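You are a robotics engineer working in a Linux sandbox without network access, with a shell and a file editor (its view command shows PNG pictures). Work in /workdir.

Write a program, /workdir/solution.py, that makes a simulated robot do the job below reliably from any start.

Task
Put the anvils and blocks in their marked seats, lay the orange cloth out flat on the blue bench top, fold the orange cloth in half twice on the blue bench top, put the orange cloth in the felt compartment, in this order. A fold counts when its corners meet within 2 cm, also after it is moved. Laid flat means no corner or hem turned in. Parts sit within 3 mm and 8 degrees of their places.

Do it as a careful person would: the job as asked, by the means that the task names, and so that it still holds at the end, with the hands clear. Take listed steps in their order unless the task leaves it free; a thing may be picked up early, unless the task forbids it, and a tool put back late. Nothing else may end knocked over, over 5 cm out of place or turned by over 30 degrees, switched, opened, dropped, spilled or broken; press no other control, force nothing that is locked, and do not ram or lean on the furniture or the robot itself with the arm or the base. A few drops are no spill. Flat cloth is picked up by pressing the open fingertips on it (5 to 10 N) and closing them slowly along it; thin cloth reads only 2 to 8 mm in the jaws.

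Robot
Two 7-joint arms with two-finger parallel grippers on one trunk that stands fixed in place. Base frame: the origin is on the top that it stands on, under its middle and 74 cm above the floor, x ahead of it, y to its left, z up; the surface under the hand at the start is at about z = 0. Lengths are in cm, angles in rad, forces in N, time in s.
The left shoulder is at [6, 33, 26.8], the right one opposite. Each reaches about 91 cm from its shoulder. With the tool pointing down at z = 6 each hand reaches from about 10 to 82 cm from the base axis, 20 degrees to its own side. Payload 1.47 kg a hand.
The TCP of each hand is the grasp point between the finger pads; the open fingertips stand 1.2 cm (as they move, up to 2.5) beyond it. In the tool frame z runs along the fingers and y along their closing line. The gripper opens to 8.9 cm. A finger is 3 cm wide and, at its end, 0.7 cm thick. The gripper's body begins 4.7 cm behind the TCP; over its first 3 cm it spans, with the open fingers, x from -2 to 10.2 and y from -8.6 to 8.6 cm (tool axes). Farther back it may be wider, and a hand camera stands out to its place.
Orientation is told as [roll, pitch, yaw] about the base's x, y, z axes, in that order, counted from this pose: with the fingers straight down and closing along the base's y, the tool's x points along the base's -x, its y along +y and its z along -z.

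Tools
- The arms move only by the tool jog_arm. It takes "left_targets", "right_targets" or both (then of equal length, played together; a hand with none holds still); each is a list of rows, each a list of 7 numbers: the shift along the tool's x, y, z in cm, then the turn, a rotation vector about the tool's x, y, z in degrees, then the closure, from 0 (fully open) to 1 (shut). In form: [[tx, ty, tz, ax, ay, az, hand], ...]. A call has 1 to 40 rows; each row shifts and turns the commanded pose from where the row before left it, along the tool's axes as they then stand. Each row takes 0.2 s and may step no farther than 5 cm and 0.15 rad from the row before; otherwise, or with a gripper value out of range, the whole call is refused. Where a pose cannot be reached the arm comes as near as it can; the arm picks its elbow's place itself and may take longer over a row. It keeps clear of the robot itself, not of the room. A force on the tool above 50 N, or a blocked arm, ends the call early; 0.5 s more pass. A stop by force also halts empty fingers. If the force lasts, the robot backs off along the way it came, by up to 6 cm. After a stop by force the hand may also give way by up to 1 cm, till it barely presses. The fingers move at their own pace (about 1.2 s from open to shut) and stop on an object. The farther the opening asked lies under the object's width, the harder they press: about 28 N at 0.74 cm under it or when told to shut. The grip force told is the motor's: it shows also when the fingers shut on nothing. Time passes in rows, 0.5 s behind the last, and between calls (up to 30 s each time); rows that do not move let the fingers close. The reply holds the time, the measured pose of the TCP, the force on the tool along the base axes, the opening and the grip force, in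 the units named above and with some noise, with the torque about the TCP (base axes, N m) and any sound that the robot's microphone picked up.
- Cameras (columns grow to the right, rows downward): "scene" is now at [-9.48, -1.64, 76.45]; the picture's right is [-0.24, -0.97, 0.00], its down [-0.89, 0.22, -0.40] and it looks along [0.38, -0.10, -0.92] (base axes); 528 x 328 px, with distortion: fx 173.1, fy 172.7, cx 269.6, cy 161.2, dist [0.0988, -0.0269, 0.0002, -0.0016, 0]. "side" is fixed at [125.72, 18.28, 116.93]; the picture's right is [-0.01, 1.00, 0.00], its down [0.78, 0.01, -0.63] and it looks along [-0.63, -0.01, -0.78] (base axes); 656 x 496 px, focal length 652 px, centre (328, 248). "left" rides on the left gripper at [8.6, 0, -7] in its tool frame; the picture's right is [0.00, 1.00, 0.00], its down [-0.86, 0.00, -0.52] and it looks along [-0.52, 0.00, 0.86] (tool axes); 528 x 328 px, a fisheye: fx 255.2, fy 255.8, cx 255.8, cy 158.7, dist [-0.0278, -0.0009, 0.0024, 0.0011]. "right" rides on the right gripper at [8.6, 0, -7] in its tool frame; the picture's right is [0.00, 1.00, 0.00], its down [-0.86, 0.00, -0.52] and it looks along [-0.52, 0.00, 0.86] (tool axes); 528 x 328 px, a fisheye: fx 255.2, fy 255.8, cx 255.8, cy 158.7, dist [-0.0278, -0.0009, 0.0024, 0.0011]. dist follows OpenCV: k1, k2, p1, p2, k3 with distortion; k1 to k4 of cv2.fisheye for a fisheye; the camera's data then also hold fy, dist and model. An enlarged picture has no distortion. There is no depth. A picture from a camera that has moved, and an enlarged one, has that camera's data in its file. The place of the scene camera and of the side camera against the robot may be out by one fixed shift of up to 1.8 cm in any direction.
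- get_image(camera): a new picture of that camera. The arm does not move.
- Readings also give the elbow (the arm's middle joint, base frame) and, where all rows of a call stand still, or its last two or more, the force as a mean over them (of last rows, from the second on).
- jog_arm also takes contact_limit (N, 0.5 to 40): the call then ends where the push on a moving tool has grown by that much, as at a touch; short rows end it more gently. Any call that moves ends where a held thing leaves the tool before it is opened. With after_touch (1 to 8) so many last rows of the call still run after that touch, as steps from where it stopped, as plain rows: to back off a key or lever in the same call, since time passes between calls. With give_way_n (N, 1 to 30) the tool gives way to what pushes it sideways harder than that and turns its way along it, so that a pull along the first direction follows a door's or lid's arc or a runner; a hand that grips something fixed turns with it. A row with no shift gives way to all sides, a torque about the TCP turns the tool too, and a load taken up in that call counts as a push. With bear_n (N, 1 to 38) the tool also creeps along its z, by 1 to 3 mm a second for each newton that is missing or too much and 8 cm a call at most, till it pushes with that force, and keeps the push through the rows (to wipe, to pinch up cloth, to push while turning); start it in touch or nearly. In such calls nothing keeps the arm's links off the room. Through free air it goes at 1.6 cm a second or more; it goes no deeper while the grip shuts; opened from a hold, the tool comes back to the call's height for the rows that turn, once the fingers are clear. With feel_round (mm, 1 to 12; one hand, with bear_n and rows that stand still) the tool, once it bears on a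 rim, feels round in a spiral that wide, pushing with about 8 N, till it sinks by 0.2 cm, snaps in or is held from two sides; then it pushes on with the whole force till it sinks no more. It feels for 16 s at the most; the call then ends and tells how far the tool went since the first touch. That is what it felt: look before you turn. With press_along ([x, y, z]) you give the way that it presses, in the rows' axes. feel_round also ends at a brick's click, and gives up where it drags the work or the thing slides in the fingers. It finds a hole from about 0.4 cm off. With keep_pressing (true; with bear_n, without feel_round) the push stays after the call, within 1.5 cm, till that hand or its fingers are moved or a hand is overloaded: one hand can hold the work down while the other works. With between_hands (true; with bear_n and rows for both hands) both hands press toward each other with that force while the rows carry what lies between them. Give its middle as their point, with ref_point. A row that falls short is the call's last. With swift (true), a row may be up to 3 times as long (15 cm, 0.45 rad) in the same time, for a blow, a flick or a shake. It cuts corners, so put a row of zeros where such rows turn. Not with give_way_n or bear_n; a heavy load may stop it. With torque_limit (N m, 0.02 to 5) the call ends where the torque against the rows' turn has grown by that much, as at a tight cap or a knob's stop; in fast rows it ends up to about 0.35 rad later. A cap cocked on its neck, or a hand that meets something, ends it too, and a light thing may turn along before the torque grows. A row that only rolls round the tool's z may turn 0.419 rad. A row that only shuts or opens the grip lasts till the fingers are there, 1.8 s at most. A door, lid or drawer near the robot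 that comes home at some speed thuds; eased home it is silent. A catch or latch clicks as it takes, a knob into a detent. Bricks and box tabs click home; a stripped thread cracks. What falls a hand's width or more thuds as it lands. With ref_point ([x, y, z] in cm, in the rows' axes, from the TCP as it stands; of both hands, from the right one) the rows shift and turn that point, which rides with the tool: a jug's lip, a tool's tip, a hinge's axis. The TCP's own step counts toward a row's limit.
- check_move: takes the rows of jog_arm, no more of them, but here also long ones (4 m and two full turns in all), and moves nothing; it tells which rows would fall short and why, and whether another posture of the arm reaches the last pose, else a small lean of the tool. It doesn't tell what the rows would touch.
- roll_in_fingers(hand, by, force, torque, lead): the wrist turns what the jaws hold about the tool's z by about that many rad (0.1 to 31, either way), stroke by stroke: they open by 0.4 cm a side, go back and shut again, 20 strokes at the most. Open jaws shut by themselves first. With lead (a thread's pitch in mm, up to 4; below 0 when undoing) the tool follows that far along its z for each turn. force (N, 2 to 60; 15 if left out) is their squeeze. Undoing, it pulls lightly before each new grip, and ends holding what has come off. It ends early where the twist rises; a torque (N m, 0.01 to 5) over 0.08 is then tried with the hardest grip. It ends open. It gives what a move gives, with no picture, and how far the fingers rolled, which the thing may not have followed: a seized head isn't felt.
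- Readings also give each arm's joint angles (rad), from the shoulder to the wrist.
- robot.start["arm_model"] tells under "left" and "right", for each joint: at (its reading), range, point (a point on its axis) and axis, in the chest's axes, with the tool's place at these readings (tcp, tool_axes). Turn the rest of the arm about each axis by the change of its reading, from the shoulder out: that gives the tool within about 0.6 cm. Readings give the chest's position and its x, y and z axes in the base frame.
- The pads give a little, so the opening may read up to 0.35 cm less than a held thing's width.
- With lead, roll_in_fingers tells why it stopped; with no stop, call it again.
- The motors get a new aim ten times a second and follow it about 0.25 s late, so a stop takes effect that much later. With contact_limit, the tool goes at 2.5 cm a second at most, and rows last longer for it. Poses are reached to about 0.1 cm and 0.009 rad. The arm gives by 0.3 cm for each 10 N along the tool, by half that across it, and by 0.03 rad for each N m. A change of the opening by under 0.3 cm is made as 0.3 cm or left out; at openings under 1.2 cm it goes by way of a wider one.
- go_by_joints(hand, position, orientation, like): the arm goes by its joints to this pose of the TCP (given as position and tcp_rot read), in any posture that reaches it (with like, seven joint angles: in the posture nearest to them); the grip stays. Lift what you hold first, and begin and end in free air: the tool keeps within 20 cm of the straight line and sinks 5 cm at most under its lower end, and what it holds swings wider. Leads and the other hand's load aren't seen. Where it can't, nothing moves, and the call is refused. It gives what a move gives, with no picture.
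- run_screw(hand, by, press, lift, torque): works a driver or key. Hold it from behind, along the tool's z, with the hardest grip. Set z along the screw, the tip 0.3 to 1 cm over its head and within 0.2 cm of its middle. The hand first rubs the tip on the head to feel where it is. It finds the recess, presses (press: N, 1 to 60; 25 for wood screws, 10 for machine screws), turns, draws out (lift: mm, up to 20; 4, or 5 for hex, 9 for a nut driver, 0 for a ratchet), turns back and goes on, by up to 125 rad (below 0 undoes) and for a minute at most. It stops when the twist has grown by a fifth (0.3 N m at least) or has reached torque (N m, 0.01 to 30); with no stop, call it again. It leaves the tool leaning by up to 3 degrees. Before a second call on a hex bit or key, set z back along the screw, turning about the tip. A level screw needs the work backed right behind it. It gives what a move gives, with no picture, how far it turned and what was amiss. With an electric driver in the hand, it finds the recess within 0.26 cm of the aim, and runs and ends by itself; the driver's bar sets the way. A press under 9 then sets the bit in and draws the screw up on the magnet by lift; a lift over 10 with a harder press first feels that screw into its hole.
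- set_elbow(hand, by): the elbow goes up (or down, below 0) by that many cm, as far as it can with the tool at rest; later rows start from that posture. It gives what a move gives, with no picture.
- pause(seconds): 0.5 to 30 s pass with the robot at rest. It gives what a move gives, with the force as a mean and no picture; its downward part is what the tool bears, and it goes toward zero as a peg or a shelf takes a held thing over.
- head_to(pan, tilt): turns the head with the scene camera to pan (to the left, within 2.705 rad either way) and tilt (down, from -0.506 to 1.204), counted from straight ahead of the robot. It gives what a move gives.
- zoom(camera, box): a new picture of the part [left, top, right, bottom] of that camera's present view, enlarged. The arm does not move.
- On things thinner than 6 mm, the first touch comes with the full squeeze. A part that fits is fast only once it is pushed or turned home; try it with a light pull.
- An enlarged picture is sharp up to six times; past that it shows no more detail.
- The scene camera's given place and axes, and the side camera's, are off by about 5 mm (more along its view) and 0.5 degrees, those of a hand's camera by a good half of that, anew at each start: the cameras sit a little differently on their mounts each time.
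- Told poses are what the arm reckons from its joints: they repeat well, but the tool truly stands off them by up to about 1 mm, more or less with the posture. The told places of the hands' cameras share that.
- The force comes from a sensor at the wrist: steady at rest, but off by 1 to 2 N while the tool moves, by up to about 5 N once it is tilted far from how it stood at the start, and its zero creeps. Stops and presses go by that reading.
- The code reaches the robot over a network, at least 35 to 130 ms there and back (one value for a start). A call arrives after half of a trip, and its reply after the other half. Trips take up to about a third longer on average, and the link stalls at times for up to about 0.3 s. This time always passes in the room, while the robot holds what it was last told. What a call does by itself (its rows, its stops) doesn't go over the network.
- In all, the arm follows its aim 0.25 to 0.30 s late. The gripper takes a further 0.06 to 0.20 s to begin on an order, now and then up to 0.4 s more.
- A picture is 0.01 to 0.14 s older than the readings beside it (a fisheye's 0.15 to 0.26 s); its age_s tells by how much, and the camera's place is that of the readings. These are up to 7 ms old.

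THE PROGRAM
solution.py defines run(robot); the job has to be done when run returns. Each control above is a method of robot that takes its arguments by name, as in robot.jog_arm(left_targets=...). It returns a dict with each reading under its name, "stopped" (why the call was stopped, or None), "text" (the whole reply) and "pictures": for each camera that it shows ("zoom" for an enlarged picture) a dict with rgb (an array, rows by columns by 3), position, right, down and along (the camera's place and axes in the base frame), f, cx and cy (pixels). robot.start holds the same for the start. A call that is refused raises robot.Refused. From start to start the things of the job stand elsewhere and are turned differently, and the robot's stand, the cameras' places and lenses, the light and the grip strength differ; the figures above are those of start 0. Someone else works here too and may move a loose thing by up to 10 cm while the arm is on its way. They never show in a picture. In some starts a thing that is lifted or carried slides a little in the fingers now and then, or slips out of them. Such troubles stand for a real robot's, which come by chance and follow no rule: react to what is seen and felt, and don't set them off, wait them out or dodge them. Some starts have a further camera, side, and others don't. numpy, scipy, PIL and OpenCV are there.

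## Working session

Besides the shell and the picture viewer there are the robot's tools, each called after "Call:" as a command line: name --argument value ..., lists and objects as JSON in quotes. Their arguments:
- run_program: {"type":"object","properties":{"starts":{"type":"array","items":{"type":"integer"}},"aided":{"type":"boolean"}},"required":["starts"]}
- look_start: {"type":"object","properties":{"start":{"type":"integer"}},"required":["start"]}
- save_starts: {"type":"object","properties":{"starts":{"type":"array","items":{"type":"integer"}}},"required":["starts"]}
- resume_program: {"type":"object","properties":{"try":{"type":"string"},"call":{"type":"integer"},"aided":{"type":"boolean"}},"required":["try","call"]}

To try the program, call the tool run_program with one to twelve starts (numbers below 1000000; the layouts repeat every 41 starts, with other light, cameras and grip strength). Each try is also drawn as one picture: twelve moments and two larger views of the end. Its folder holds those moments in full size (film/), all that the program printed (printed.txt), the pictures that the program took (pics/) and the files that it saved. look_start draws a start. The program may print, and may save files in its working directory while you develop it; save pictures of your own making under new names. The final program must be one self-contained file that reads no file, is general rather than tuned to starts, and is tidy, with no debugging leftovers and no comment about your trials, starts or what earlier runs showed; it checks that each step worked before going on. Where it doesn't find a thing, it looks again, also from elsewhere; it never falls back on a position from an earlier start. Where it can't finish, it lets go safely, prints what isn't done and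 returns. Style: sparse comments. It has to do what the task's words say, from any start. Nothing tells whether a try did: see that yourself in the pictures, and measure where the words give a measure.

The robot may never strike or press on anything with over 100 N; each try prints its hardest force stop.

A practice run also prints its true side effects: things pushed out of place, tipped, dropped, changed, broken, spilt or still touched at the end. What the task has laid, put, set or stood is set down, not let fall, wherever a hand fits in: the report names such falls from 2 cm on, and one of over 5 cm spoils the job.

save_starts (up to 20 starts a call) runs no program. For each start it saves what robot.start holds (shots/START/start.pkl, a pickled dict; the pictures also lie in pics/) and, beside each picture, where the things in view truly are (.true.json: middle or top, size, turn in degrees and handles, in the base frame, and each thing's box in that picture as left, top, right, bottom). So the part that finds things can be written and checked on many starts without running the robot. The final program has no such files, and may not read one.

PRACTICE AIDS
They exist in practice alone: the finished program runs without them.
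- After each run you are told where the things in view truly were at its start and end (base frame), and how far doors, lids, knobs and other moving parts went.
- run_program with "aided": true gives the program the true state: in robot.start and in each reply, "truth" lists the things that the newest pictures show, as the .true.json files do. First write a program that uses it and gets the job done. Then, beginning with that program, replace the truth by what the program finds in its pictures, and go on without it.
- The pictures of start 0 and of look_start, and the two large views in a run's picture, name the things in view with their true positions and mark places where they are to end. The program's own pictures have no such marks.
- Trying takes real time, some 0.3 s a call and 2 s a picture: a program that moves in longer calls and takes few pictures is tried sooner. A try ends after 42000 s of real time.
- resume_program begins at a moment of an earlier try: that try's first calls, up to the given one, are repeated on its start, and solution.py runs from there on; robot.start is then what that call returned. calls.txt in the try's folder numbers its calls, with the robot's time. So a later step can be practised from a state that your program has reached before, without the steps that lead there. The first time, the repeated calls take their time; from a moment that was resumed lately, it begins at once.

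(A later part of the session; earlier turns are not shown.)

```bash
cd /workdir; cat src/shapes.py src/devhooks.py src/run_cloth.py src/run_parts.py; cat mock.py looks.py helds.py mont.py dev.py
```

```text
class Solid:
    """A box, or a cylinder along its z, given by its half sizes."""

    def __init__(self, half, pose, round_=False):
        self.half, self.round = np.array(half, float), round_
        self.pose = pose if isinstance(pose, Pose) else Pose(pose)

    def placed(self, pose):
        return Solid(self.half, pose @ self.pose, self.round)

    def distance(self, points):
        q = (points - self.pose.p) @ self.pose.R
        if self.round:
            d = np.stack([norm(q[..., :2]), np.abs(q[..., 2])], -1) - self.half[1:]
        else:
            d = np.abs(q) - self.half
        return norm(np.maximum(d, 0)) + np.minimum(d.max(-1), 0)

    def hit(self, origin, rays, grow=0.0):
        """The multiple of each ray at which it enters, or infinity."""
        o, d, half = (origin - self.pose.p) @ self.pose.R, rays @ self.pose.R + 1e-12, self.half + grow
        near, far = (-np.sign(d) * half - o) / d, (np.sign(d) * half - o) / d
        near, far = near.max(-1), far.min(-1)
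        if self.round:
            a, b = (d[..., :2] ** 2).sum(-1), d[..., :2] @ o[:2]
            square = b * b - a * (o[:2] @ o[:2] - half[0] ** 2)
            root = np.sqrt(np.maximum(square, 0))
            near, far = np.maximum(near, (-b - root) / a), np.minimum(far, (-b + root) / a)
        return np.where((near < far) & (far > 0), near, np.inf)


def hidden(solids, eye, points, grow=-0.03):
    out = np.zeros(points.shape[:-1], bool)
    for solid in solids:
        out |= solid.hit(eye, points - eye, grow) < 1
    return out


def line_edge(a, b, face1=UP, face2=UP, spacing=0.25):
    """Edge samples, each with its point, tangent and the normals of the faces that meet there."""
    a, b = np.array(a, float), np.array(b, float)
    n = max(1, round(norm(b - a) / spacing))
    return np.array([[a + (b - a) * (i + 0.5) / n, unit(b - a), unit(face1), unit(face2)] for i in range(n)])


def ring_edge(middle, radius, cap, side=True):
    n = round(2 * np.pi * radius / 0.25)
    spokes = [level(a) for a in np.arange(n) * 2 * np.pi / n]
    return np.array([[middle + r * radius, np.cross(UP, r), UP * cap, r if side else UP * cap] for r in spokes])


def frame_edge(middle, half_x, half_y, spacing=0.25):
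    corners = np.array(middle) + np.array([[-1, -1, 0], [1, -1, 0], [1, 1, 0], [-1, 1, 0]]) * [half_x, half_y, 0]
    return np.vstack([line_edge(corners[i - 1], corners[i], spacing=spacing) for i in range(4)])


def prism_edge(profile, half_x):
    """Edges of an anticlockwise (y, z) profile drawn out along x."""
    points = np.array([[0, y, z] for y, z in profile], float)
    x = np.array([1.0, 0, 0])
    faces = np.cross(np.roll(points, -1, 0) - points, x)
    edges = []
    for i, p in enumerate(points):
        edges.append(line_edge(p - x * half_x, p + x * half_x, faces[i - 1], faces[i]))
        edges += [line_edge(points[i - 1] + s * half_x, p + s * half_x, faces[i - 1], s) for s in (x, -x)]
    return np.vstack(edges)


def cylinder(radius, low, high):
    return Solid([radius, radius, (high - low) / 2], UP * (high + low) / 2, True)


def tilts(spacing, limit=180):
    """Rotations that tip z over by up to limit degrees, evenly spread."""
    out = []
    for tilt in np.radians(np.arange(0, limit + 1, spacing)):
        n = max(1, round(360 * np.sin(tilt) / spacing))
        out += [turn(level(a) * tilt) for a in np.arange(n) * 2 * np.pi / n]
    return out


def spins(count, span=np.pi):
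    return [turn(UP * a) for a in np.arange(count) * span / count]


class Shape:
    def __init__(self, solids, edges=()):
        self.solids = solids
        rims = [ring_edge(s.pose.p + UP * cap * (s.half[2] - 0.04), s.half[0] - 0.04, cap)
                for s in solids if s.round for cap in (1, -1)]
        self.edges = np.vstack([*edges, *rims])
        self.points = self.edges[:, 0]
        self.foot = min(s.pose.p[2] - s.half[2] for s in solids)

    def placed(self, pose):
        return [s.placed(pose) for s in self.solids]

    def outline(self, eye):
        """Points and tangents of the edges that show from eye, all in the shape's own frame."""
        facing = np.einsum("nij,nj->ni", self.edges[:, 2:], unit(eye - self.points)).max(1) > 0.02
        points, tangents = [self.points[facing]], [self.edges[facing, 1]]
        for s in self.solids:
            if s.round and norm(eye[:2]) > 0.25 * norm(eye):
                along = np.outer(np.arange(0.2 - s.half[2], s.half[2] - 0.1, 0.22), UP)
                for sign in (1, -1):
                    flank = level(heading(eye) + sign * np.arccos(min(1, s.half[0] / norm(eye[:2]))))
                    points.append(s.pose.p + flank * s.half[0] + along)
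                    tangents.append(np.tile(UP, (len(along), 1)))
        points, tangents = np.vstack(points), np.vstack(tangents)
        shown = ~hidden(self.solids, eye, points, -0.07)
        return points[shown], tangents[shown]


FLAT_ANVIL = Shape([cylinder(2.0, 0.25, 1.75), cylinder(0.9, -1.75, 0.29)])
VEE_BODY = Shape([cylinder(1.7, -0.1, 1.1), cylinder(0.9, -2.1, -0.06)])
VEE_ANVIL = Shape(VEE_BODY.solids + [Solid([1.15, 0.22, 0.55], [0, y, 1.55]) for y in (0.93, -0.93)],
                  [prism_edge([(0, 1.1), (1.15, 1.1), (1.15, 2.1), (0.9, 2.1)], 1.15),
                   prism_edge([(0, 1.1), (-0.9, 2.1), (-1.15, 2.1), (-1.15, 1.1)], 1.15)])
BLOCK = Shape([Solid([1.6, 2.2, 0.9], [0, 0, 0])],
              [prism_edge([(-2.17, -0.87), (2.17, -0.87), (2.17, 0.88), (-2.17, 0.88)], 1.57)])
SHAPES = {"flat anvil": FLAT_ANVIL, "vee anvil": VEE_ANVIL, "steel block": BLOCK, "brass block": BLOCK}

# The case's frame: origin on the bench under its middle, x along the labels as they read, y toward the felt.
CASE_TOP = 4.2
FELT = np.array([0.0, 2.8, 1.8])
FELT_HALF = np.array([10.2, 10.0])
SEATS = {"flat anvil": [-8.0, -10.4, 3.95], "vee anvil": [-2.6, -10.4, 4.3],
         "steel block": [2.8, -10.15, 4.4], "brass block": [8.0, -10.15, 4.4]}
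LABELS = np.array([[seat[0], -13.06, CASE_TOP] for seat in SEATS.values()])
BOARD = Solid([13, 18, 0.6], [0, -3.4, 0.6])
STANDS = [Solid([1.6, 1.6, 1.1], [x, -18.15, 2.3]) for x in (-3.5, 9.5)]
CASE = Shape([BOARD, *STANDS, Solid([11, 3.2, 1.5], [0, -10.4, 2.7]), Solid([11, 0.4, 1.5], [0, 13.2, 2.7]),
              Solid([*FELT_HALF, 0.3], FELT - UP * 0.3), *[Solid([0.4, 10.4, 1.5], [x, 3.2, 2.7]) for x in (-10.6, 10.6)],
              *[Solid([1.35, 1.35, 0.25], [x, y, 1.45]) for x in (-10.4, 10.4) for y in (-13, 13)]],
             [*[frame_edge(label, 1.81, 0.47) for label in LABELS], frame_edge(UP * CASE_TOP, 10.96, 13.56, 1.0),
              frame_edge([0, 2.85, CASE_TOP], 10.32, 10.08, 0.7), frame_edge([0, -3.4, 1.2], 12.96, 17.97, 1.5)])
SEAT_ROW = Shape(CASE.solids, [*[frame_edge(label, 1.81, 0.47) for label in LABELS],
                               frame_edge([0, -10.4, CASE_TOP], 10.96, 3.16, 0.6),
                               *[frame_edge(at_height(seat, CASE_TOP), 1.78, 2.39) if SHAPES[name] is BLOCK else
                                 ring_edge(at_height(seat, CASE_TOP), 1.075, 1, False) for name, seat in SEATS.items()]])

ROBOT_FEET = [Solid([radius, radius, 13], [x, y, 13], True) for x, y, radius in ((0, 0, 7.5), (6, 33, 7), (6, -33, 7))]


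def gripper_solids(width):
    """The fingers, their links and the hand's body, in the tool frame."""
    tip, solids = tip_reach(width), []
    for side in (1, -1):
        solids += [Solid([1.55, 0.36, 1.0], [0, side * (width / 2 + 0.36), tip - 1.0]),
                   Solid([1.55, 0.6, 2.3], [0, side * (width / 2 + 0.6), tip - 3.9]),
                   Solid([1.7, 1.7, 2.0], [0, side * (width / 2 + 2.2), tip - 6.3])]
    return solids + [Solid([3.8, 5.5, 5.0], [0, 0, -12.5]), Solid([4.5, 4.5, 8.0], [0, 0, -22], True)]


def gripper_points(width):
    """Points on the skin of the hand and of its camera, in the tool frame."""
    grid = np.stack(np.meshgrid(*[np.linspace(-1, 1, 5)] * 3), -1).reshape(-1, 3)
    grid = grid[np.abs(grid).max(1) == 1]
    camera = [Solid([2.0, 2.5, 2.4], [8.4, 0, -7.8]), Solid([3.0, 2.5, 1.5], [6.0, 0, -11.0])]
    return np.vstack([s.pose(grid * s.half) for s in gripper_solids(width) + camera])


def gap(solids, points):
    """The least distance of the points from the solids and from the bench top."""
    low = points[points[:, 2] < max(9, points[:, 2].min() + 0.1)]
    return min([low[:, 2].min()] + [s.distance(low).min() for s in solids])


import pickle, time, traceback
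np.set_printoptions(precision=2, suppress=True, linewidth=250)
DEV = dict(t0=time.time(), n=0, rig=None, limit=1500, log=open("log.txt", "w"))
TN = {'flat anvil': 'flat anvil', 'vee anvil': 'vee anvil', 'steel block': 'steel hardness block', 'brass block': 'brass hardness block'}


def plain(x):
    if isinstance(x, View):
        return dict(kind="view", rgb=x.rgb, told=plain(x.told), pose=plain(x.pose), f=x.f, centre=x.centre, lens=x.lens,
                    fingers=[(s.half, plain(s.pose), s.round) for s in x.fingers])
    if isinstance(x, Pose):
        return dict(kind="pose", p=x.p, R=x.R)
    if isinstance(x, dict):
        return {k: plain(v) for k, v in x.items()}
    if isinstance(x, (list, tuple)):
        return [plain(v) for v in x]
    return x


def truth(name):
    for t in DEV["rig"].state.get("truth") or []:
        if t["name"] == TN.get(name, name):
            return t


def keep(tag, **items):
    DEV["n"] += 1
    rig = DEV["rig"]
    items.update(truth=rig.state.get("truth"), tools={h: rig.pose(h) for h in HANDS})
    pickle.dump(plain(items), open(f"d{DEV['n']:03d}_{tag.replace(' ', '_')}.pkl", "wb"))
    return f"#{DEV['n']}"


def debug(tag, *a):
    if tag == "found":
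        job, views = a
        a = [keep(tag, views=views, parts=job.parts, case=job.site.case)]
        a += [(n[:3], job.site.case.inv()(p.p), round(np.degrees(tilt_of(p.R)))) for n, p in job.parts.items()]
    elif len(a) == 5 and isinstance(a[1], View):
        name, view, before, after, agreement = a
        t = truth(name)
        a = [keep(tag, name=name, view=view, before=before, after=after), name, "shift", after.p - before.p,
             "turn", np.degrees(rotvec(after.R @ before.R.T)), agreement]
        if t and tag != "seat row":
            a += ["seen-true", after.p - t["centre"], "tilt", np.degrees(tilt_of(after.R)), t["tilt"], "yaw", t["yaw"]]
    elif a and isinstance(a[0], dict) and a[0].pop("keep", 0):
        a = [keep(tag, **a[0]), *a[1:]]
    sim = DEV["rig"].state.get("time", 0) if DEV["rig"] else 0
    text = " ".join(f"{x:.2f}" if isinstance(x, float) else str(x) for x in a).replace("array", "").replace("\n", " | ")
    print(f"[{sim:.0f} {time.time() - DEV['t0']:.0f}] {tag}: {text}", file=DEV["log"], flush=True)
    if time.time() - DEV["t0"] > DEV["limit"]:
        DEV["limit"] = 1e9
        raise OutOfTime()


class OutOfTime(BaseException):
    pass


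def start_number(robot):
    return {(36.9, 28.0, 36.0): 0, (38.7, 25.4, 28.2): 1, (41.9, 19.7, 29.9): 2, (44.3, 29.9, 25.5): 3, (35.0, 30.2, 35.0): 4, (42.1, 32.0, 29.1): 5, (32.9, 21.2, 36.1): 6, (42.1, 33.0, 25.8): 7, (38.8, 25.3, 30.4): 8, (47.7, 39.8, 27.7): 9, (37.1, 27.6, 36.2): 10, (39.1, 24.6, 32.8): 11, (39.8, 23.7, 29.6): 12, (37.8, 26.8, 30.9): 13, (50.3, 32.8, 28.1): 14, (44.3, 29.8, 31.8): 15, (39.1, 24.7, 28.7): 16, (37.3, 27.4, 30.6): 17, (37.9, 26.5, 32.2): 18, (42.1, 32.8, 27.7): 19, (51.4, 42.1, 31.3): 20, (43.1, 35.1, 28.6): 21, (42.6, 18.0, 28.6): 22, (39.9, 33.6, 29.7): 23, (41.9, 27.6, 28.2): 24, (39.2, 30.9, 27.6): 25, (36.4, 28.4, 31.4): 26, (41.1, 34.0, 28.0): 27, (49.8, 37.1, 35.6): 28, (50.0, 35.0, 30.5): 29}.get(tuple(round(float(x), 1) for x in robot.start["left_position"]), -1)


def cloth_truth(job):
    t = truth("orange cloth")
    return t and (np.round(job.site.case.inv()(t["own_corners"]), 1).tolist(), t["top_z"], t.get("lies_open"))


def run(robot):
    rig = DEV["rig"] = Rig(robot)
    DEV["limit"] = 3300
    n = start_number(robot)
    V["gape"], V["inset"] = [(4.0, 0.7), (3.0, 0.7), (4.0, -0.3), (2.2, 0.5)][n % 4]
    V["release"] = ["up", "lean", "brush"][n % 3]
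    debug("variant", n, V)
    try:
        Folding(Site(rig)).run()
    except (Exception, OutOfTime):
        debug("CRASH", traceback.format_exc()[-500:])
        print("crash")


def run(robot):
    rig = DEV["rig"] = Rig(robot)
    try:
        Seating(Site(rig)).run()
        rig.park("right")
    except (Exception, OutOfTime):
        debug("CRASH", traceback.format_exc())
        print("crash")
"""dry run of the cloth code: kinematics only, scripted outlines"""
import os,pickle,sys
os.makedirs('/tmp/mock',exist_ok=True); os.chdir('/tmp/mock')
exec(compile(open('/workdir/solution.py').read(),'/workdir/solution.py','exec'))
CASEP=Pose([27.635,-1.495,0],turn(UP*np.pi/4))
SCRIPT=[[(28,-8),(45,-6),(48,8),(34,8)],[(18,3),(36,-14),(56,3),(36,12),(30,14)],[(19,-11),(47,-11),(47,17),(19,17)],[(19,3),(47,3),(47,17),(19,17)],[(19,3),(33,3),(33,17),(19,17)],[(-7,-4),(7,-4),(7,10),(-7,10)]]
class Mock:
    class Refused(Exception): pass
    def __init__(s):
        s.start=pickle.load(open('/workdir/shots/%s/start.pkl'%(sys.argv[1] if len(sys.argv)>1 else 0),'rb')); s.s=dict(s.start); s.stage=0; s.closed=False; s.r=Rig(s)
    def jog_arm(s,left_targets=None,right_targets=None,**o):
        for h,rows in (('left',left_targets),('right',right_targets)):
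            if rows is None: continue
            assert 1<=len(rows)<=40
            s.r.state=s.s; P=s.r.pose(h)
            for r in rows:
                assert norm(np.array(r[:3]))<=5 and norm(np.radians(r[3:6]))<=(.15 if norm(np.array(r[:5]))>1e-6 else .419) and 0<=r[6]<=1,r
                P=P@Pose(r[:3],turn(np.radians(r[3:6])))
                w=s.r.wrist_turn(h,P)
            s.s[h+'_position']=P.p.tolist(); s.s[h+'_tcp_rot']=Rotation.from_matrix(P.R@TOOL_DOWN).as_euler('xyz').tolist()
            s.s[h+'_width']=max([.2,.2,.2,.4,.8,.8][min(s.stage,5)],(1-r[6])*8.9); s.s[h+'_joint angles']=[0]*6+[w*SIDE[h]]
            s.s[h+'_ft_force']=[0,0,max(0,(tip_reach(s.s[h+'_width'])-P.p[2]+.1)/.03)]
            n=len(rows)
        c=min(s.s['left_width'],s.s['right_width'])<1
        if s.closed and not c: s.stage+=1
        s.closed=c; s.s['time']+=n*.2+.7
        s.s.update(stopped=None,text=''); return dict(s.s)
    def check_move(s,**k): return dict(text='every row is in reach')
    def get_image(s,camera):
        s.r.state=s.s; P=s.r.pose(camera); p=dict(s.start['pictures'][camera])
        R=P.R@np.array([[0,1,0],[-.856,0,-.517],[-.517,0,.856]]).T
        p.update(position=P(CAMERA_AT),right=R[:,0],down=R[:,1],along=R[:,2]); return dict(pictures={camera:p})
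    def zoom(s,camera,box):
        p=s.get_image(camera)['pictures'][camera]; k=528/(box[2]-box[0])*.9
        p.update(model=None,f=p['f']*k,fy=p['f']*k,cx=(p['cx']-(box[0]+box[2])/2)*k+264,cy=(p['cy']-(box[1]+box[3])/2)*k+264,rgb=np.full((528,528,3),(90,120,170),np.uint8))
        q=View(p).project(CASEP([(u,v,0) for u,v in SCRIPT[min(s.stage,5)]]))
        cv2.fillPoly(p['rgb'],[np.clip(q,-5e3,5e3).astype(np.int32)],(220,130,30)); return dict(pictures=dict(zoom=p))
def fake_site(self,rig):
    self.rig=rig; self.case=CASEP; self.views=[]; b=self.bench=Bench.__new__(Bench); b.plan=Plan(CASEP.p,85,.5)
    q=CASEP.inv()(b.plan.points); b.map=clearance((abs(q[...,0]-15.1)<60)&(abs(q[...,1]-9.1)<35.5),.5)
Site.__init__=fake_site
Seating.__init__=lambda *a:None; Seating.run=lambda *a:None
run(Mock())
print(*[l[:600] for l in open('log.txt') if ' jog:' not in l and 'held' not in l and 'ed: {' not in l][-25:],sep='')
"""looks.py run size start... : rectified look pictures per start with true corners"""
from dev import *
load_src(globals(),'base','shapes','vision','survey'); exec(DEVSRC)
run,size=int(sys.argv[1]),int(sys.argv[2]); rows=[]
for s in map(int,sys.argv[3:]):
    row=[]
    for f in sorted(glob.glob(f'runs/{run:03d}_start{s}/d*_look.pkl')):
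        d=unplain(pickle.load(open(f,'rb'))); v=d['view']; case=d['case']
        T=[t for t in d['truth'] or [] if t['name']=='orange cloth']
        o=d['outline']; c=case.inv()((o.max(0)+o.min(0))/2) if o is not None else FELT
        half=21 if o is not None and norm(o.max(0)-o.min(0))>33 else 14
        g=(pixel_grid([size,size])/size*2-1)*half
        P=case(np.dstack([c[0]+g[...,0],c[1]-g[...,1],0*g[...,0]+c[2]]))
        im=np.ascontiguousarray(sample(v.rgb,v.project(P))[...,::-1])
        for t in T:
            for i,q in enumerate(case.inv()(t['own_corners'])):
                x,y=int(((q[0]-c[0])/half+1)*size/2),int(((c[1]-q[1])/half+1)*size/2)
                cv2.circle(im,(x,y),2,(255,255,255),-1); cv2.putText(im,str(i),(x+3,y-3),0,.35,(255,255,255),1)
        cv2.putText(im,f'{s}#{int(f.split("/")[-1][1:4])} {c[0]:.0f},{c[1]:.0f} h{half}',(2,12),0,.4,(0,255,255),1)
        row.append(im)
    rows.append(row)
n=max(map(len,rows))
cv2.imwrite('pics/m.png',np.vstack([np.hstack(r+[np.zeros((size,size,3),np.uint8)]*(n-len(r))) for r in rows]))
"""helds.py run cols size s:n,n,n ..."""
from dev import *
import cv2
run,cols,size=map(int,sys.argv[1:4]); ims=[]
for a in sys.argv[4:]:
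    s,ns=a.split(':')
    for n in ns.split(','):
        f=glob.glob(f'runs/{run:03d}_start{s}/d{int(n):03d}_*.pkl')
        im=cv2.resize(pickle.load(open(f[0],'rb'))['view']['rgb'][...,::-1],(size,size),interpolation=cv2.INTER_AREA) if f else np.zeros((size,size,3),np.uint8)
        cv2.putText(im,f'{s}#{n}',(2,12),0,.45,(0,255,255),1); ims.append(im)
ims+=[np.zeros_like(ims[0])]*(-len(ims)%cols)
cv2.imwrite('pics/m.png',np.vstack([np.hstack(ims[i:i+cols]) for i in range(0,len(ims),cols)]))
#!/usr/bin/env python3
import sys,cv2,numpy as np,os
def mont(files,out,cols=3,size=528,labels=None):
    ims=[]
    for i,f in enumerate(files):
        im=cv2.imread(f) if isinstance(f,str) else f
        s=size/max(im.shape[:2]); im=cv2.resize(im,None,fx=s,fy=s,interpolation=cv2.INTER_AREA if s<1 else cv2.INTER_CUBIC)
        lab=labels[i] if labels else (os.path.basename(f)[:-4] if isinstance(f,str) else str(i))
        cv2.putText(im,lab,(3,14),0,.5,(0,0,0),3); cv2.putText(im,lab,(3,14),0,.5,(0,255,255),1)
        ims.append(im)
    rows=[]
    for i in range(0,len(ims),cols):
        r=ims[i:i+cols]; h=max(x.shape[0] for x in r)
        row=np.zeros((h,size*cols,3),np.uint8)
        for j,x in enumerate(r): row[:x.shape[0],j*size:j*size+min(size,x.shape[1])]=x[:,:size]
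        rows.append(row)
    cv2.imwrite(out,np.vstack(rows))
if __name__=='__main__':
    mont(sys.argv[3:],'/workdir/pics/m.png',int(sys.argv[1]),int(sys.argv[2]))
import pickle,glob,sys,time,numpy as np
np.set_printoptions(precision=2,suppress=True,linewidth=200)
from mont import mont
def load_src(g,*names):
    for n in names: exec(compile(open(f'/workdir/src/{n}.py').read(),f'/workdir/src/{n}.py','exec'),g)
def data(s,run='006'):
    d=pickle.load(open(f'/workdir/runs/{run}_start{s}/data.pkl','rb'))
    d['T']={t['name']:t for t in d['truth']}
    return d
S=[0,1,2,3,4,7,9,11,12,13,15,22]
DEVSRC='''
def mkview(l,mount=Pose()):
    return View(l['pic'],mount,[x.placed(Pose(*l['tool'])) for x in gripper_solids(l.get('width',8.9))])
def draw(view,items,up=1,crop=None):
    im=cv2.resize(view.rgb[...,::-1],None,fx=up,fy=up,interpolation=cv2.INTER_CUBIC)
    for shape,pose in items:
        p=view.project(pose(shape.outline(pose.inv()(view.pose.p))[0])) if hasattr(shape,'outline') else view.project(pose(shape))
        for q in (p+.5)*up-.5:
            if np.all(np.abs(q)<1e4): cv2.circle(im,tuple(np.round(q*8).astype(int).tolist()),6,(0,0,255),-1,cv2.LINE_AA,3)
    if crop is not None:
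        c=view.project(crop[0])*up; r=crop[1]*view.f[0]/norm(crop[0]-view.pose.p)*up
        im=cv2.getRectSubPix(im,(int(2*r),int(2*r)),tuple(map(float,c)))
    return im
'''
DEVSRC+='''
def unplain(x):
    if isinstance(x,dict):
        if x.get('kind')=='pose': return Pose(x['p'],x['R'])
        if x.get('kind')=='view':
            v=View.__new__(View); v.rgb=x['rgb']; v.tone=None; v.told=unplain(x['told']); v.pose=unplain(x['pose']); v.f=x['f']; v.centre=x['centre']; v.lens=x['lens']
            v.size=np.array(v.rgb.shape[1::-1]); v.fingers=[Solid(h,unplain(p),r) for h,p,r in x['fingers']]; return v
        return {k:unplain(v) for k,v in x.items()}
    if isinstance(x,list): return [unplain(v) for v in x]
    return x
def kept(run,s,n):
    f=glob.glob(f'/workdir/runs/{run:03d}_start{s}/d{n:03d}_*.pkl' if isinstance(n,int) else f'/workdir/runs/{run:03d}_start{s}/d*_{n}.pkl')
    return unplain(pickle.load(open(f[0],'rb'))) if isinstance(n,int) else [unplain(pickle.load(open(g,'rb'))) for g in sorted(f)]
'''
```

```bash
cd /workdir; cat src/survey.py
```

```text
class Plan:
    """A square grid over the bench, as seen from above."""

    def __init__(self, middle, half, cell):
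        self.corner, self.cell = np.asarray(middle[:2], float) - half, cell
        xy = self.corner + pixel_grid([int(2 * half / cell) + 1] * 2) * cell
        self.points = np.dstack([xy, np.zeros(xy.shape[:2])])

    def cells(self, points):
        return (np.asarray(points)[..., :2] - self.corner) / self.cell

    def places(self, cells):
        return np.insert(self.corner + np.asarray(cells, float) * self.cell, 2, 0, -1)

    def paint(self, view, image, z=0.0):
        """The image laid on the level z, and which cells it covers."""
        points = self.points + UP * z
        seen = in_sight(view, points)
        return sample(image.astype(np.float32), view.project(points)) * seen, seen


def clearance(mask, cell):
    """How far each cell lies inside the mask; negative outside it."""
    return np.float32(ndimage.distance_transform_edt(mask) - ndimage.distance_transform_edt(~mask)) * cell


def is_orange(rgb):
    hue, saturation, value = colours(rgb)
    return ((hue < 42) | (hue > 345)) & (saturation > 0.3) & (value > 0.06)


class Bench:
    """The blue top as far as the views show it, with the case and the cloth on it but without the robot's feet."""

    def __init__(self, views, case):
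        self.plan = plan = Plan(case.p, 85, 0.5)
        top, seen = 0, 0
        for view in views:
            hue, saturation, _ = colours(view.rgb)
            blue = (hue > 185) & (hue < 245) & (saturation > 0.11)
            painted, covered = plan.paint(view, blue | (is_orange(view.rgb) & (saturation > 0.45)))
            weight = (view.f[0] / norm(plan.points - view.pose.p)) ** 2
            top, seen = top + painted * weight, seen + covered * weight
        board = BOARD.placed(case).distance(plan.points) < 2.5
        pieces = ndimage.label(ndimage.binary_opening((top > 0.5 * seen) | board, iterations=2))[0]
        top = pieces == np.bincount(pieces[board]).argmax()
        self.map = clearance(clearance(top, plan.cell) > -4, plan.cell) - 4

    def depth(self, points):
        return sample(self.map, self.plan.cells(points))


def part_evidence(view, case, bench):
    """The pixels that are grey, black or yellow, unlike the bench, the wood and the felt."""
    hue, saturation, value = colours(view.rgb)
    red, green, blue = np.moveaxis(blur(view.rgb, 0.8) + 6, -1, 0)
    warmth = (red - blue) / (red + blue)
    pixels = pixel_grid(view.size)
    on_top = case.inv()(view.on_level(pixels, CASE_TOP))
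    label = (np.abs(on_top[..., 1] - LABELS[0, 1]) < 0.65) & (np.abs(on_top[..., 0]) < 10.2)
    ground = view.on_level(pixels, 0)
    on_bench = bench.depth(ground) > 0.5
    if on_bench.mean() < 0.02:
        return np.zeros(view.rgb.shape, np.float32)
    cool, light = min(np.percentile(warmth[on_bench], 20), -0.12), np.median(value[on_bench])
    plain = green < 1.08 * np.maximum(red, blue)
    dark = plain & (value < 0.55 * light) & (np.abs(warmth) < 0.13)
    grey = plain & ~dark & (warmth > 0.4 * cool) & (warmth < 0.09)
    gold = np.minimum(red, green) - blue
    wood = (BOARD.placed(case).distance(ground) < 0.1) & (hue > 25) & (hue < 65)
    yellow = (hue > 34) & (hue < 70) & (gold > (1.4 * np.percentile(gold[wood], 80) if wood.sum() > 3000 else 60))
    fair = ~label & ~hidden([*view.fingers, *ROBOT_FEET], view.pose.p, ground[::2, ::2], 0.2).repeat(2, 0).repeat(2, 1)
    return np.dstack([grey * np.where(on_bench, 1, 0.3), dark, yellow]).astype(np.float32) * fair[..., None]


def edge_responses(view, middle, scale, half):
    """A patch round middle at scale pixels per cm: its axes, and how strongly edges of 8 directions show in it."""
    sight = unit(middle - view.pose.p)
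    right = unit(np.cross(view.pose.R[:, 1], sight))
    axes = np.array([right, np.cross(sight, right)])
    places = middle + (pixel_grid([2 * half + 1] * 2) - half) @ axes / scale
    shrink = view.f[0] / norm(middle - view.pose.p) / scale
    tone = sample(np.sqrt(blur(view.rgb, max(0.6, 0.5 * shrink)) + 8), view.project(places))
    gx, gy = (cv2.Scharr(tone, -1, *d) / 32 for d in ((1, 0), (0, 1)))
    xx, yy, xy = (gx * gx).sum(-1), (gy * gy).sum(-1), (gx * gy).sum(-1)
    strength, angle = np.sqrt(xx + yy), 0.5 * np.arctan2(2 * xy, xx - yy)
    across = np.dstack([np.cos(angle), np.sin(angle)]) * 1.5
    beside = [sample(strength, pixel_grid(strength.shape) + s * across) for s in (1, -1)]
    crest = np.clip((strength - 0.5 * (beside[0] + beside[1])) / 0.25, 0, 1) * (strength > np.maximum(*beside))
    maps = np.array([blur(cv2.dilate(np.float32(crest * np.cos(angle - k * np.pi / 8) ** 10), np.ones((2, 2))), 0.8)
                     for k in range(8)])
    return axes, (maps - 0.7 * blur(maps.mean(0), 3)) * in_sight(view, places)


def search_poses(views, shape, rotations, middle, span, screens, keep):
    """The best poses, among these rotations and shifts of up to span from middle."""
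    scale = 8.0
    reach = int(span * 1.8 * scale)
    half = reach + int(3.4 * scale)
    steps = np.arange(-span, span + 0.01, 0.16)
    shifts = np.stack(np.meshgrid(steps, steps, steps), -1).reshape(-1, 3)
    shifts = shifts[np.min([s.distance(middle + shifts) for s in screens] + [middle[2] + shifts[:, 2]], 0) > -0.5]
    patches = []
    for view in views:
        axes, maps = edge_responses(view, middle, scale, half)
        rays = middle + shifts - view.pose.p
        flat = (rays @ axes.T) * (norm(middle - view.pose.p) ** 2 / (rays @ (middle - view.pose.p)))[:, None]
        column, row = np.clip(np.round(flat * scale).astype(int) + reach, 0, 2 * reach).T
        windows = np.lib.stride_tricks.sliding_window_view(maps, (2 * reach + 1,) * 2, (1, 2))
        patches.append((view.pose.p, axes, windows, row * (2 * reach + 1) + column))
    results = []
    for R in rotations:
        total, count = np.zeros(len(shifts), np.float32), 0
        for eye, axes, windows, index in patches:
            points, tangents = shape.outline((eye - middle) @ R)
            rays = points @ R.T + middle - eye
            flat = (rays @ axes.T) * (norm(middle - eye) ** 2 / (rays @ (middle - eye)))[:, None]
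            column, row = (np.round(flat * scale).astype(int) + half - reach).T
            direction = np.round((heading(axes @ R @ tangents.T) + np.pi / 2) * 8 / np.pi).astype(int) % 8
            total += windows[direction, row, column].sum(0).ravel()[index]
            count += len(points) + 25
        total[middle[2] + shifts[:, 2] + (shape.points @ R[2]).min() < -0.4] = -1
        best = total.argmax()
        results.append((total[best] / count, Pose(middle + shifts[best], R)))
    return [pose for _, pose in sorted(results, key=lambda r: -r[0])[:keep]]


def locate(views, shape, middle, screens):
    """The pose in which a shape lies near middle, whichever way up, and how well the views agree with it."""
    views = [v for v in views if in_sight(v, middle, 10)]
    distinct = []
    for view in sorted(views, key=lambda v: -v.f[0] * in_sight(v, middle + VEE_BODY.points * 1.5).mean() ** 4):
        if all(norm(view.pose.p - other.pose.p) > 3 for other in distinct):
            distinct.append(view)
    if len(distinct) < 2:
        return Pose(middle), 0.0
    if shape is BLOCK:
        rotations = [tilt @ spin for tilt in tilts(11, 34) for spin in spins(20)]
        rotations += [spin @ turn(axis * np.pi / 2) for axis in np.eye(3)[:2] for spin in spins(20)]
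        guesses = search_poses(distinct, shape, rotations, middle, 1.9, screens, 12)
    else:
        guesses = search_poses(distinct, VEE_BODY if shape is VEE_ANVIL else shape, tilts(11.25), middle, 1.9, screens, 10)
    if shape is VEE_ANVIL:
        guesses = [search_poses(distinct, shape, [g.R @ spin for spin in spins(14)], g.p, 0.4, screens, 1)[0] for g in guesses]
        guesses += search_poses(distinct, shape, [t @ spin for t in tilts(11, 12) for spin in spins(14)], middle, 1.9, screens, 4)
    fits = [fit_pose(distinct, shape, guess, screens, (0.3, 0.2, 0.2, 0.12)) for guess in guesses]
    return fit_pose(distinct, shape, max(fits, key=lambda fit: fit[1])[0], screens)


def silhouette(view, shape, pose):
    mask = np.zeros(view.rgb.shape[:2], np.uint8)
    corners = cv2.convexHull(np.clip(view.project(pose(shape.points * 1.1)), -3e3, 3e3).astype(np.int32))
    return cv2.fillConvexPoly(mask, corners, 1) > 0


def right_way_round(views, pose):
    """Of the four poses in which a block has the same outline, the one that puts its lettering where it is seen."""
    def lettering(option):
        points = option(np.dstack([*np.meshgrid(np.linspace(-1.15, 1.15, 47), np.linspace(-1.8, -1.1, 15)), np.full((15, 47), 0.9)]))
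        patches = [np.log(sample(v.rgb, v.project(points)).mean(-1) + 10) for v in views
                   if in_sight(v, points).all() and unit(v.pose.p - option.p) @ option.R[:, 2] > 0.3]
        return np.mean([np.abs(blur(p, 1) - blur(p, 6)).mean() for p in patches] or 0.028)

    return max((Pose(pose.p, pose.R * signs) for signs in ([1, 1, 1], [-1, -1, 1], [1, -1, -1], [-1, 1, -1])), key=lettering)


def find_parts(views, case, bench, wanted, known):
    """Poses of the wanted parts: the strongest patch of part-like pixels is explained first, and so on."""
    screens = CASE.placed(case)
    evidence = [part_evidence(view, case, bench) for view in views]
    plan = Plan(case([0, -10, 0]), 36, 0.4)
    on_bench = bench.depth(plan.points) > -0.5
    levels = (1.6, 2.4, 3.2, 4.0, 4.8)
    sights = [[(v.project(plan.points + UP * z), in_sight(v, plan.points + UP * z)) for v in views] for z in levels]
    found = dict(known)
    for _ in range(len(wanted) + 5):
        missing = [name for name in wanted if name not in found]
        if not missing:
            break
        for view, image in zip(views, evidence):
            for name, pose in found.items():
                image[silhouette(view, SHAPES[name], pose)] = 0
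        votes = np.array([blur(sum(sample(image, pixels) * seen[..., None] for image, (pixels, seen) in zip(evidence, row))
                               / np.maximum(sum(seen for _, seen in row), 0.6 * len(views))[..., None], 1.8) for row in sights])
        peak = np.unravel_index((votes.sum(-1) * on_bench).argmax(), votes.shape[:3])
        grey, dark, yellow = votes[peak]
        if grey + dark + yellow < 0.12:
            break
        middle = at_height(plan.points[peak[1:]], np.clip(levels[peak[0]] - 0.5, 2.2, 3.4))
        on_bench &= norm(plan.points - at_height(middle, 0)) > 1.8
        likeness = {"brass block": 2 * yellow - 0.1, "vee anvil": 2 * dark + 0.2 * grey - yellow,
                    "steel block": grey - yellow, "flat anvil": grey + 0.3 * dark - yellow}
        others = screens + [s for name, pose in found.items() for s in SHAPES[name].placed(pose)]
        fits = {}
        for name in sorted(missing, key=lambda n: -likeness[n]):
            if likeness[name] > 0 and not any(fit[1] > SURE for fit in fits.values()):
                fits[name] = locate(views, SHAPES[name], middle, others)
        debug("candidate", case.inv()(middle), votes[peak], {n[:3]: round(float(f[1]), 2) for n, f in fits.items()})
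        name = max(fits, key=lambda n: fits[n][1], default=None)
        if name and fits[name][1] > LIKELY:
            found[name] = right_way_round(views, fits[name][0]) if SHAPES[name] is BLOCK else fits[name][0]
    return found


class Site:
    """The case and the bench round it, as the hand cameras have measured them."""

    def __init__(self, rig):
        self.rig = rig
        self.case = self.spot_case()
        self.views = self.measure("left", self.views_of_case)
        self.bench = Bench(self.views, self.case)

    def spot_case(self):
        rig, spots = self.rig, [np.array([32.0, y, 0]) for y in (0, 25, -15)]
        for pan in (None, -0.7, 0.0, 0.7):
            if pan is not None:
                rig.note(rig.robot.head_to(pan=pan, tilt=1.1))
            felt = find_felt(rig.picture("scene"))
            if felt is not None:
                spots.insert(0, felt)
                break
        rig.park("right")
        for spot in spots:
            for swing in (1.0, 2.2):
                rig.travel("left", camera_pose(spot, 40, heading(spot - rig.shoulder["left"]) + swing, 0.35))
                case = rough_case(rig.close_up("left", spot, 24))
                if case:
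                    return case
        raise Trouble("the anvil case was not found")

    def refit(self, hand, views):
        """Take the camera's calibration and the case's place from the views, if they show enough of the case."""
        for guess in (self.case, rough_case(views[0])):
            mount, case, agreement = calibrate(views, guess or self.case)
            debug("calibrated", hand, mount.p, np.degrees(rotvec(mount.R)), case.p, np.degrees(heading(case.R[:, 0])), agreement)
            if agreement > 0.4:
                self.rig.mount[hand], self.case = mount, case
                return True
            for view in views:
                view.pose = view.told @ self.rig.mount[hand]
        return False

    def measure(self, hand, take_views):
        for turned in (0.0, 0.25, -0.25):
            views = take_views(turned)
            if self.refit(hand, views):
                return views
        raise Trouble(f"the {hand} camera could not be calibrated")

    def views_of_case(self, turned=0.0):
        self.rig.park("right")
        views = []
        for yaw in np.radians([-45, 60, 180]) + heading(self.case.R[:, 0]) + turned:
            self.rig.travel("left", camera_pose(self.case([0, -5, 3]), 34, yaw, 0.42), FULL_OPEN)
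            views.append(self.rig.close_up("left", self.case([0, -3, 3]), 17))
        return views

    def views_of_parts(self, turned=0.0, middle=None):
        self.rig.park("left")
        middle = self.case([1, -12, 2]) if middle is None else middle
        views = []
        for yaw, slant in np.radians([(-90, 8), (-175, 32), (-270, 32), (-335, 28)]):
            yaw += heading(self.case.R[:, 0]) + turned
            self.rig.travel("right", camera_pose(middle - 3 * self.case.R[:, 1] + 4 * level(yaw), 38, yaw, slant), FULL_OPEN)
            views += [self.rig.close_up("right", middle, 25), self.rig.close_up("right", middle - 4 * self.case.R[:, 1], 15)]
        return views
```

```bash
cd /workdir; python looks.py 8 200 0 1 2 4 5 6 8 9; ls runs/008_start0 | head -50; cat shots/0/pics/*scene*.true.json | python -c "
import json,sys
d=json.load(sys.stdin)
for t in (d if isinstance(d,list) else d.get('things',d)):
    if 'cloth' in t['name']: print(t)
"
```

```text
calls.txt
d001_look.pkl
d002_held.pkl
d003_held.pkl
d004_held.pkl
d005_look.pkl
d006_held.pkl
d007_held.pkl
d008_held.pkl
d009_look.pkl
d010_held.pkl
d011_held.pkl
d012_held.pkl
d013_held.pkl
d014_held.pkl
d015_look.pkl
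d016_held.pkl
d017_held.pkl
d018_held.pkl
d019_held.pkl
d020_held.pkl
d021_look.pkl
d022_held.pkl
d023_held.pkl
d024_held.pkl
d025_held.pkl
d026_held.pkl
d027_look.pkl
d028_held.pkl
d029_held.pkl
d030_held.pkl
d031_look.pkl
film
film.png
log.txt
pics
printed.txt
solution.py
{'name': 'orange cloth', 'centre': [56.6, 29.1, 2.4], 'corners': [[55.8, 18.1, 0.5], [64.6, 25.0, 0.7], [57.9, 37.5, 0.1], [48.1, 29.9, 1.1]], 'top_z': 6.4, 'own_corners': [[48.1, 29.9, 1.1], [57.9, 37.5, 0.1], [52.5, 35.5, 2.9], [57.1, 18.5, 0.1]], 'lies_open': 0.2, 'box': [158, 106, 201, 135]}
```

View /workdir/pics/m.png

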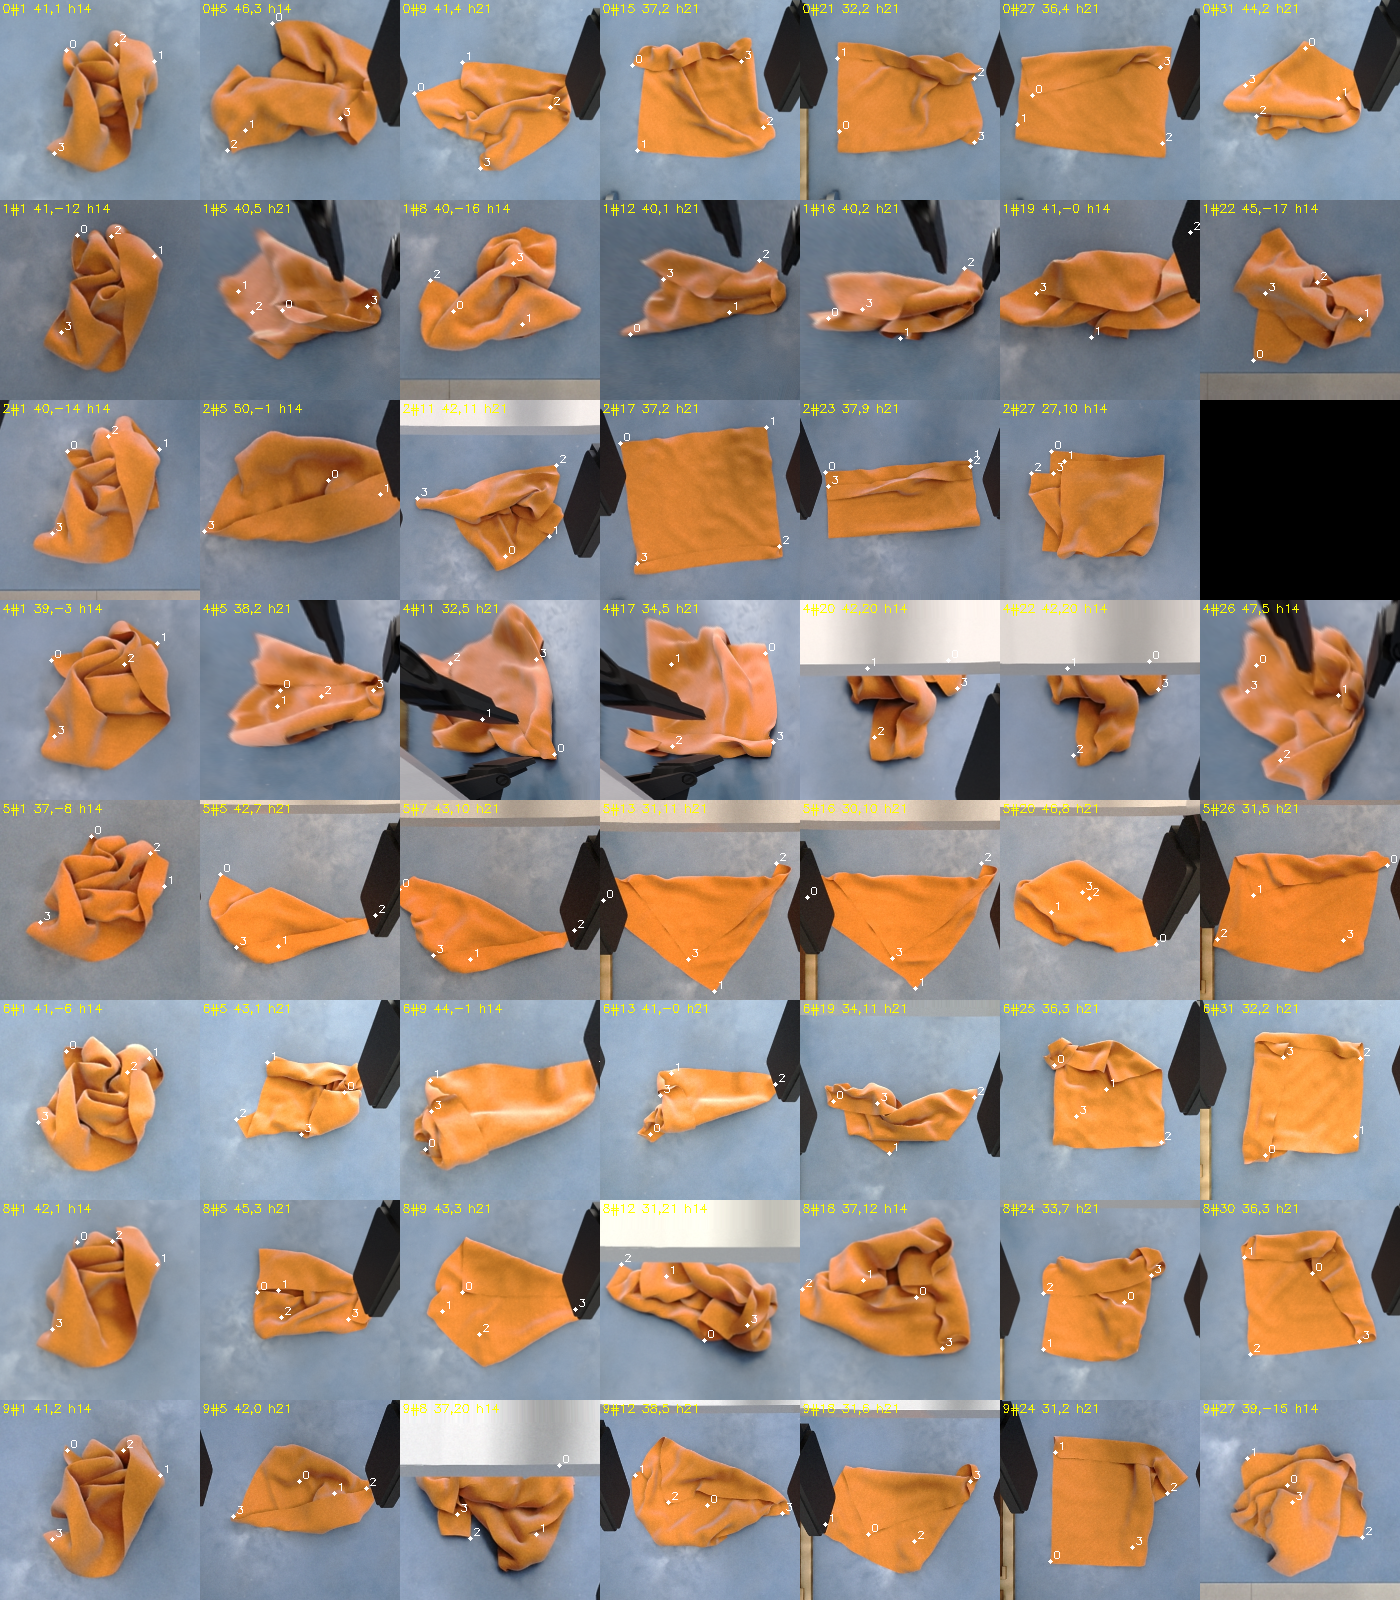

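```bash
cd /workdir; which gcc g++ cc clang; python -c "import mujoco" 2>&1; nproc; sed -n 1,60p src/vision.py; grep -h " look:" runs/008_start2/log.txt | cut -c1-220; grep -c "left the tool" runs/008_start*/log.txt; grep -h "left the tool" runs/008_start*/log.txt | cut -c1-160 | head -20
```

```text
2


SURE, LIKELY = 0.62, 0.45


def sample(image, pixels):
    pixels = np.asarray(pixels, np.float32)
    flat = pixels.reshape(-1, pixels.shape[-2], 2)
    values = cv2.remap(image, flat[..., 0], flat[..., 1], cv2.INTER_LINEAR, borderMode=cv2.BORDER_REPLICATE)
    return values.reshape(pixels.shape[:-1] + image.shape[2:])


def pixel_grid(size):
    return np.stack(np.meshgrid(np.arange(size[0]), np.arange(size[1])), -1).astype(float)


def blur(image, sigma):
    return cv2.GaussianBlur(image.astype(np.float32), (0, 0), sigma)


def colours(rgb):
    """Hue in degrees, saturation and brightness."""
    return np.moveaxis(cv2.cvtColor(blur(rgb, 0.8) / 255, cv2.COLOR_RGB2HSV), -1, 0)


def blobs(mask):
    contours = cv2.findContours(mask.astype(np.uint8), cv2.RETR_EXTERNAL, cv2.CHAIN_APPROX_NONE)[0]
    return [c[:, 0].astype(float) for c in sorted(contours, key=cv2.contourArea, reverse=True) if len(c) > 7]


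def area(points):
    return cv2.contourArea(np.float32(points[:, :2]))


def box_round(points):
    """Middle, long and short side, and direction of the long side of the least rectangle round level points."""
    middle, sides, angle = cv2.minAreaRect(np.float32(points[:, :2]))
    return at_height(middle, 0), max(sides), min(sides), level(np.radians(angle + (90 if sides[1] > sides[0] else 0)))


def in_sight(view, points, margin=2):
    return view.inside(view.project(points), margin) & ~hidden(view.fingers, view.pose.p, points, 0.25)


def match_edges(view, points, tangents, reach):
    """Search across each model edge for the picture's edge: found or not, where, and the edge's normal."""
    pixels = view.project(points)
    along = unit(view.project(points + 0.01 * tangents) - pixels)
    normals = along[:, ::-1] * [1, -1]
    scale = view.f[0] / norm(points.mean(0) - view.pose.p)
    if view.tone is None:
        view.tone = np.sqrt(blur(view.rgb, 0.7) + 8)
    span = max(2.0, reach * scale)
    steps = np.arange(-np.ceil(span) - 1.5, np.ceil(span) + 2, 0.5)
    probes = pixels[:, None] + steps[:, None] * normals[:, None]
    profile = sum(sample(view.tone, probes + along[:, None] * s * scale) for s in (-0.1, -0.05, 0, 0.05, 0.1)) / 5
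    slope, steps = norm(profile[:, 2:] - profile[:, :-2]), steps[2:-2]
    left, mid, right = slope[:, :-2], slope[:, 1:-1], slope[:, 2:]
    merit = (mid >= left) * (mid > right) * (mid > 0.13) * np.sqrt(mid) * np.exp(-(steps / span) ** 2)
    best = np.arange(len(points)), merit.argmax(1)
[25 149] look: #1 213.85 4.54 ([[35.9, -7.5, 1.5], [48.7, -7.2, 0.1], [41.6, -5.5, 3.9], [33.7, -19.0, 0.1]], 5.6, 0.23)
[52 662] look: #5 304.09 3.60 ([[53.9, 2.0, 0.1], [61.2, 0.0, 0.3], [64.7, 4.6, 1.4], [36.6, -5.1, 2.8]], 4.0, 0.33)
[80 1243] look: #11 366.29 2.59 ([[43.2, -0.8, 0.1], [52.5, 3.4, 1.5], [53.9, 18.3, 0.4], [24.7, 11.4, 0.3]], 4.0, 0.39)
[109 1685] look: #17 850.29 0.87 ([[20.9, 14.1, 0.6], [51.4, 17.5, 0.2], [54.3, -7.6, 1.4], [24.3, -11.2, 1.7]], 1.7, 0.86)
[134 1954] look: #23 432.05 0.33 ([[21.0, 15.3, 0.6], [51.4, 17.7, 0.2], [51.4, 16.4, 1.2], [21.7, 12.3, 0.6]], 3.1, 0.45)
[156 2222] look: #27 231.43 2.61 ([[20.1, 17.0, 0.4], [21.9, 15.5, 0.5], [17.3, 13.9, 0.5], [20.4, 13.9, 0.5]], 3.9, 0.24)
runs/008_start0/log.txt:0
runs/008_start1/log.txt:1
runs/008_start10/log.txt:0
runs/008_start11/log.txt:0
runs/008_start2/log.txt:0
runs/008_start3/log.txt:0
runs/008_start4/log.txt:1
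runs/008_start5/log.txt:2
runs/008_start6/log.txt:0
runs/008_start7/log.txt:1
runs/008_start8/log.txt:0
runs/008_start9/log.txt:1
[63 898] jog: {'left': ([66.99, 17.46, 31.6 ]), 'right': ([56.16,  5.98, 31.44])} stopped in row 12 (right hand): the held thing left the tool; the commanded po
[149 2165] jog: {'left': ([46.52, 38.47, 10.63])} stopped in row 3 (left hand): the held thing left the tool; the commanded pose is now the measured one 
[62 742] jog: {'left': ([40.05, 20.77, 24.53])} stopped in row 8 (left hand): the held thing left the tool; the commanded pose is now the measured one 
[105 1443] jog: {'right': ([36.1 , 13.99,  3.73]), 'left': ([55.01, 20.01,  3.71])} stopped in row 2 (right hand): the held thing left the tool; the commanded p
[91 1107] jog: {'right': ([42.57, 21.19,  3.62]), 'left': ([58.91, 19.84,  3.65])} stopped in row 2 (right hand): the held thing left the tool; the commanded po
[166 2269] jog: {'right': ([47.97,  8.91,  3.42]), 'left': ([59.79, 20.27,  3.33])} stopped in row 2 (right hand): the held thing left the tool; the commanded pwhich: no gcc in (/usr/local/sbin:/usr/local/bin:/usr/sbin:/usr/bin:/sbin:/bin)
which: no g++ in (/usr/local/sbin:/usr/local/bin:/usr/sbin:/usr/bin:/sbin:/bin)
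which: no cc in (/usr/local/sbin:/usr/local/bin:/usr/sbin:/usr/bin:/sbin:/bin)
which: no clang in (/usr/local/sbin:/usr/local/bin:/usr/sbin:/usr/bin:/sbin:/bin)
```

```bash
cd /workdir; python helds.py 8 3 528 0:27 2:17,23 5:13 9:12 8:30
```

```text
(no output)
```

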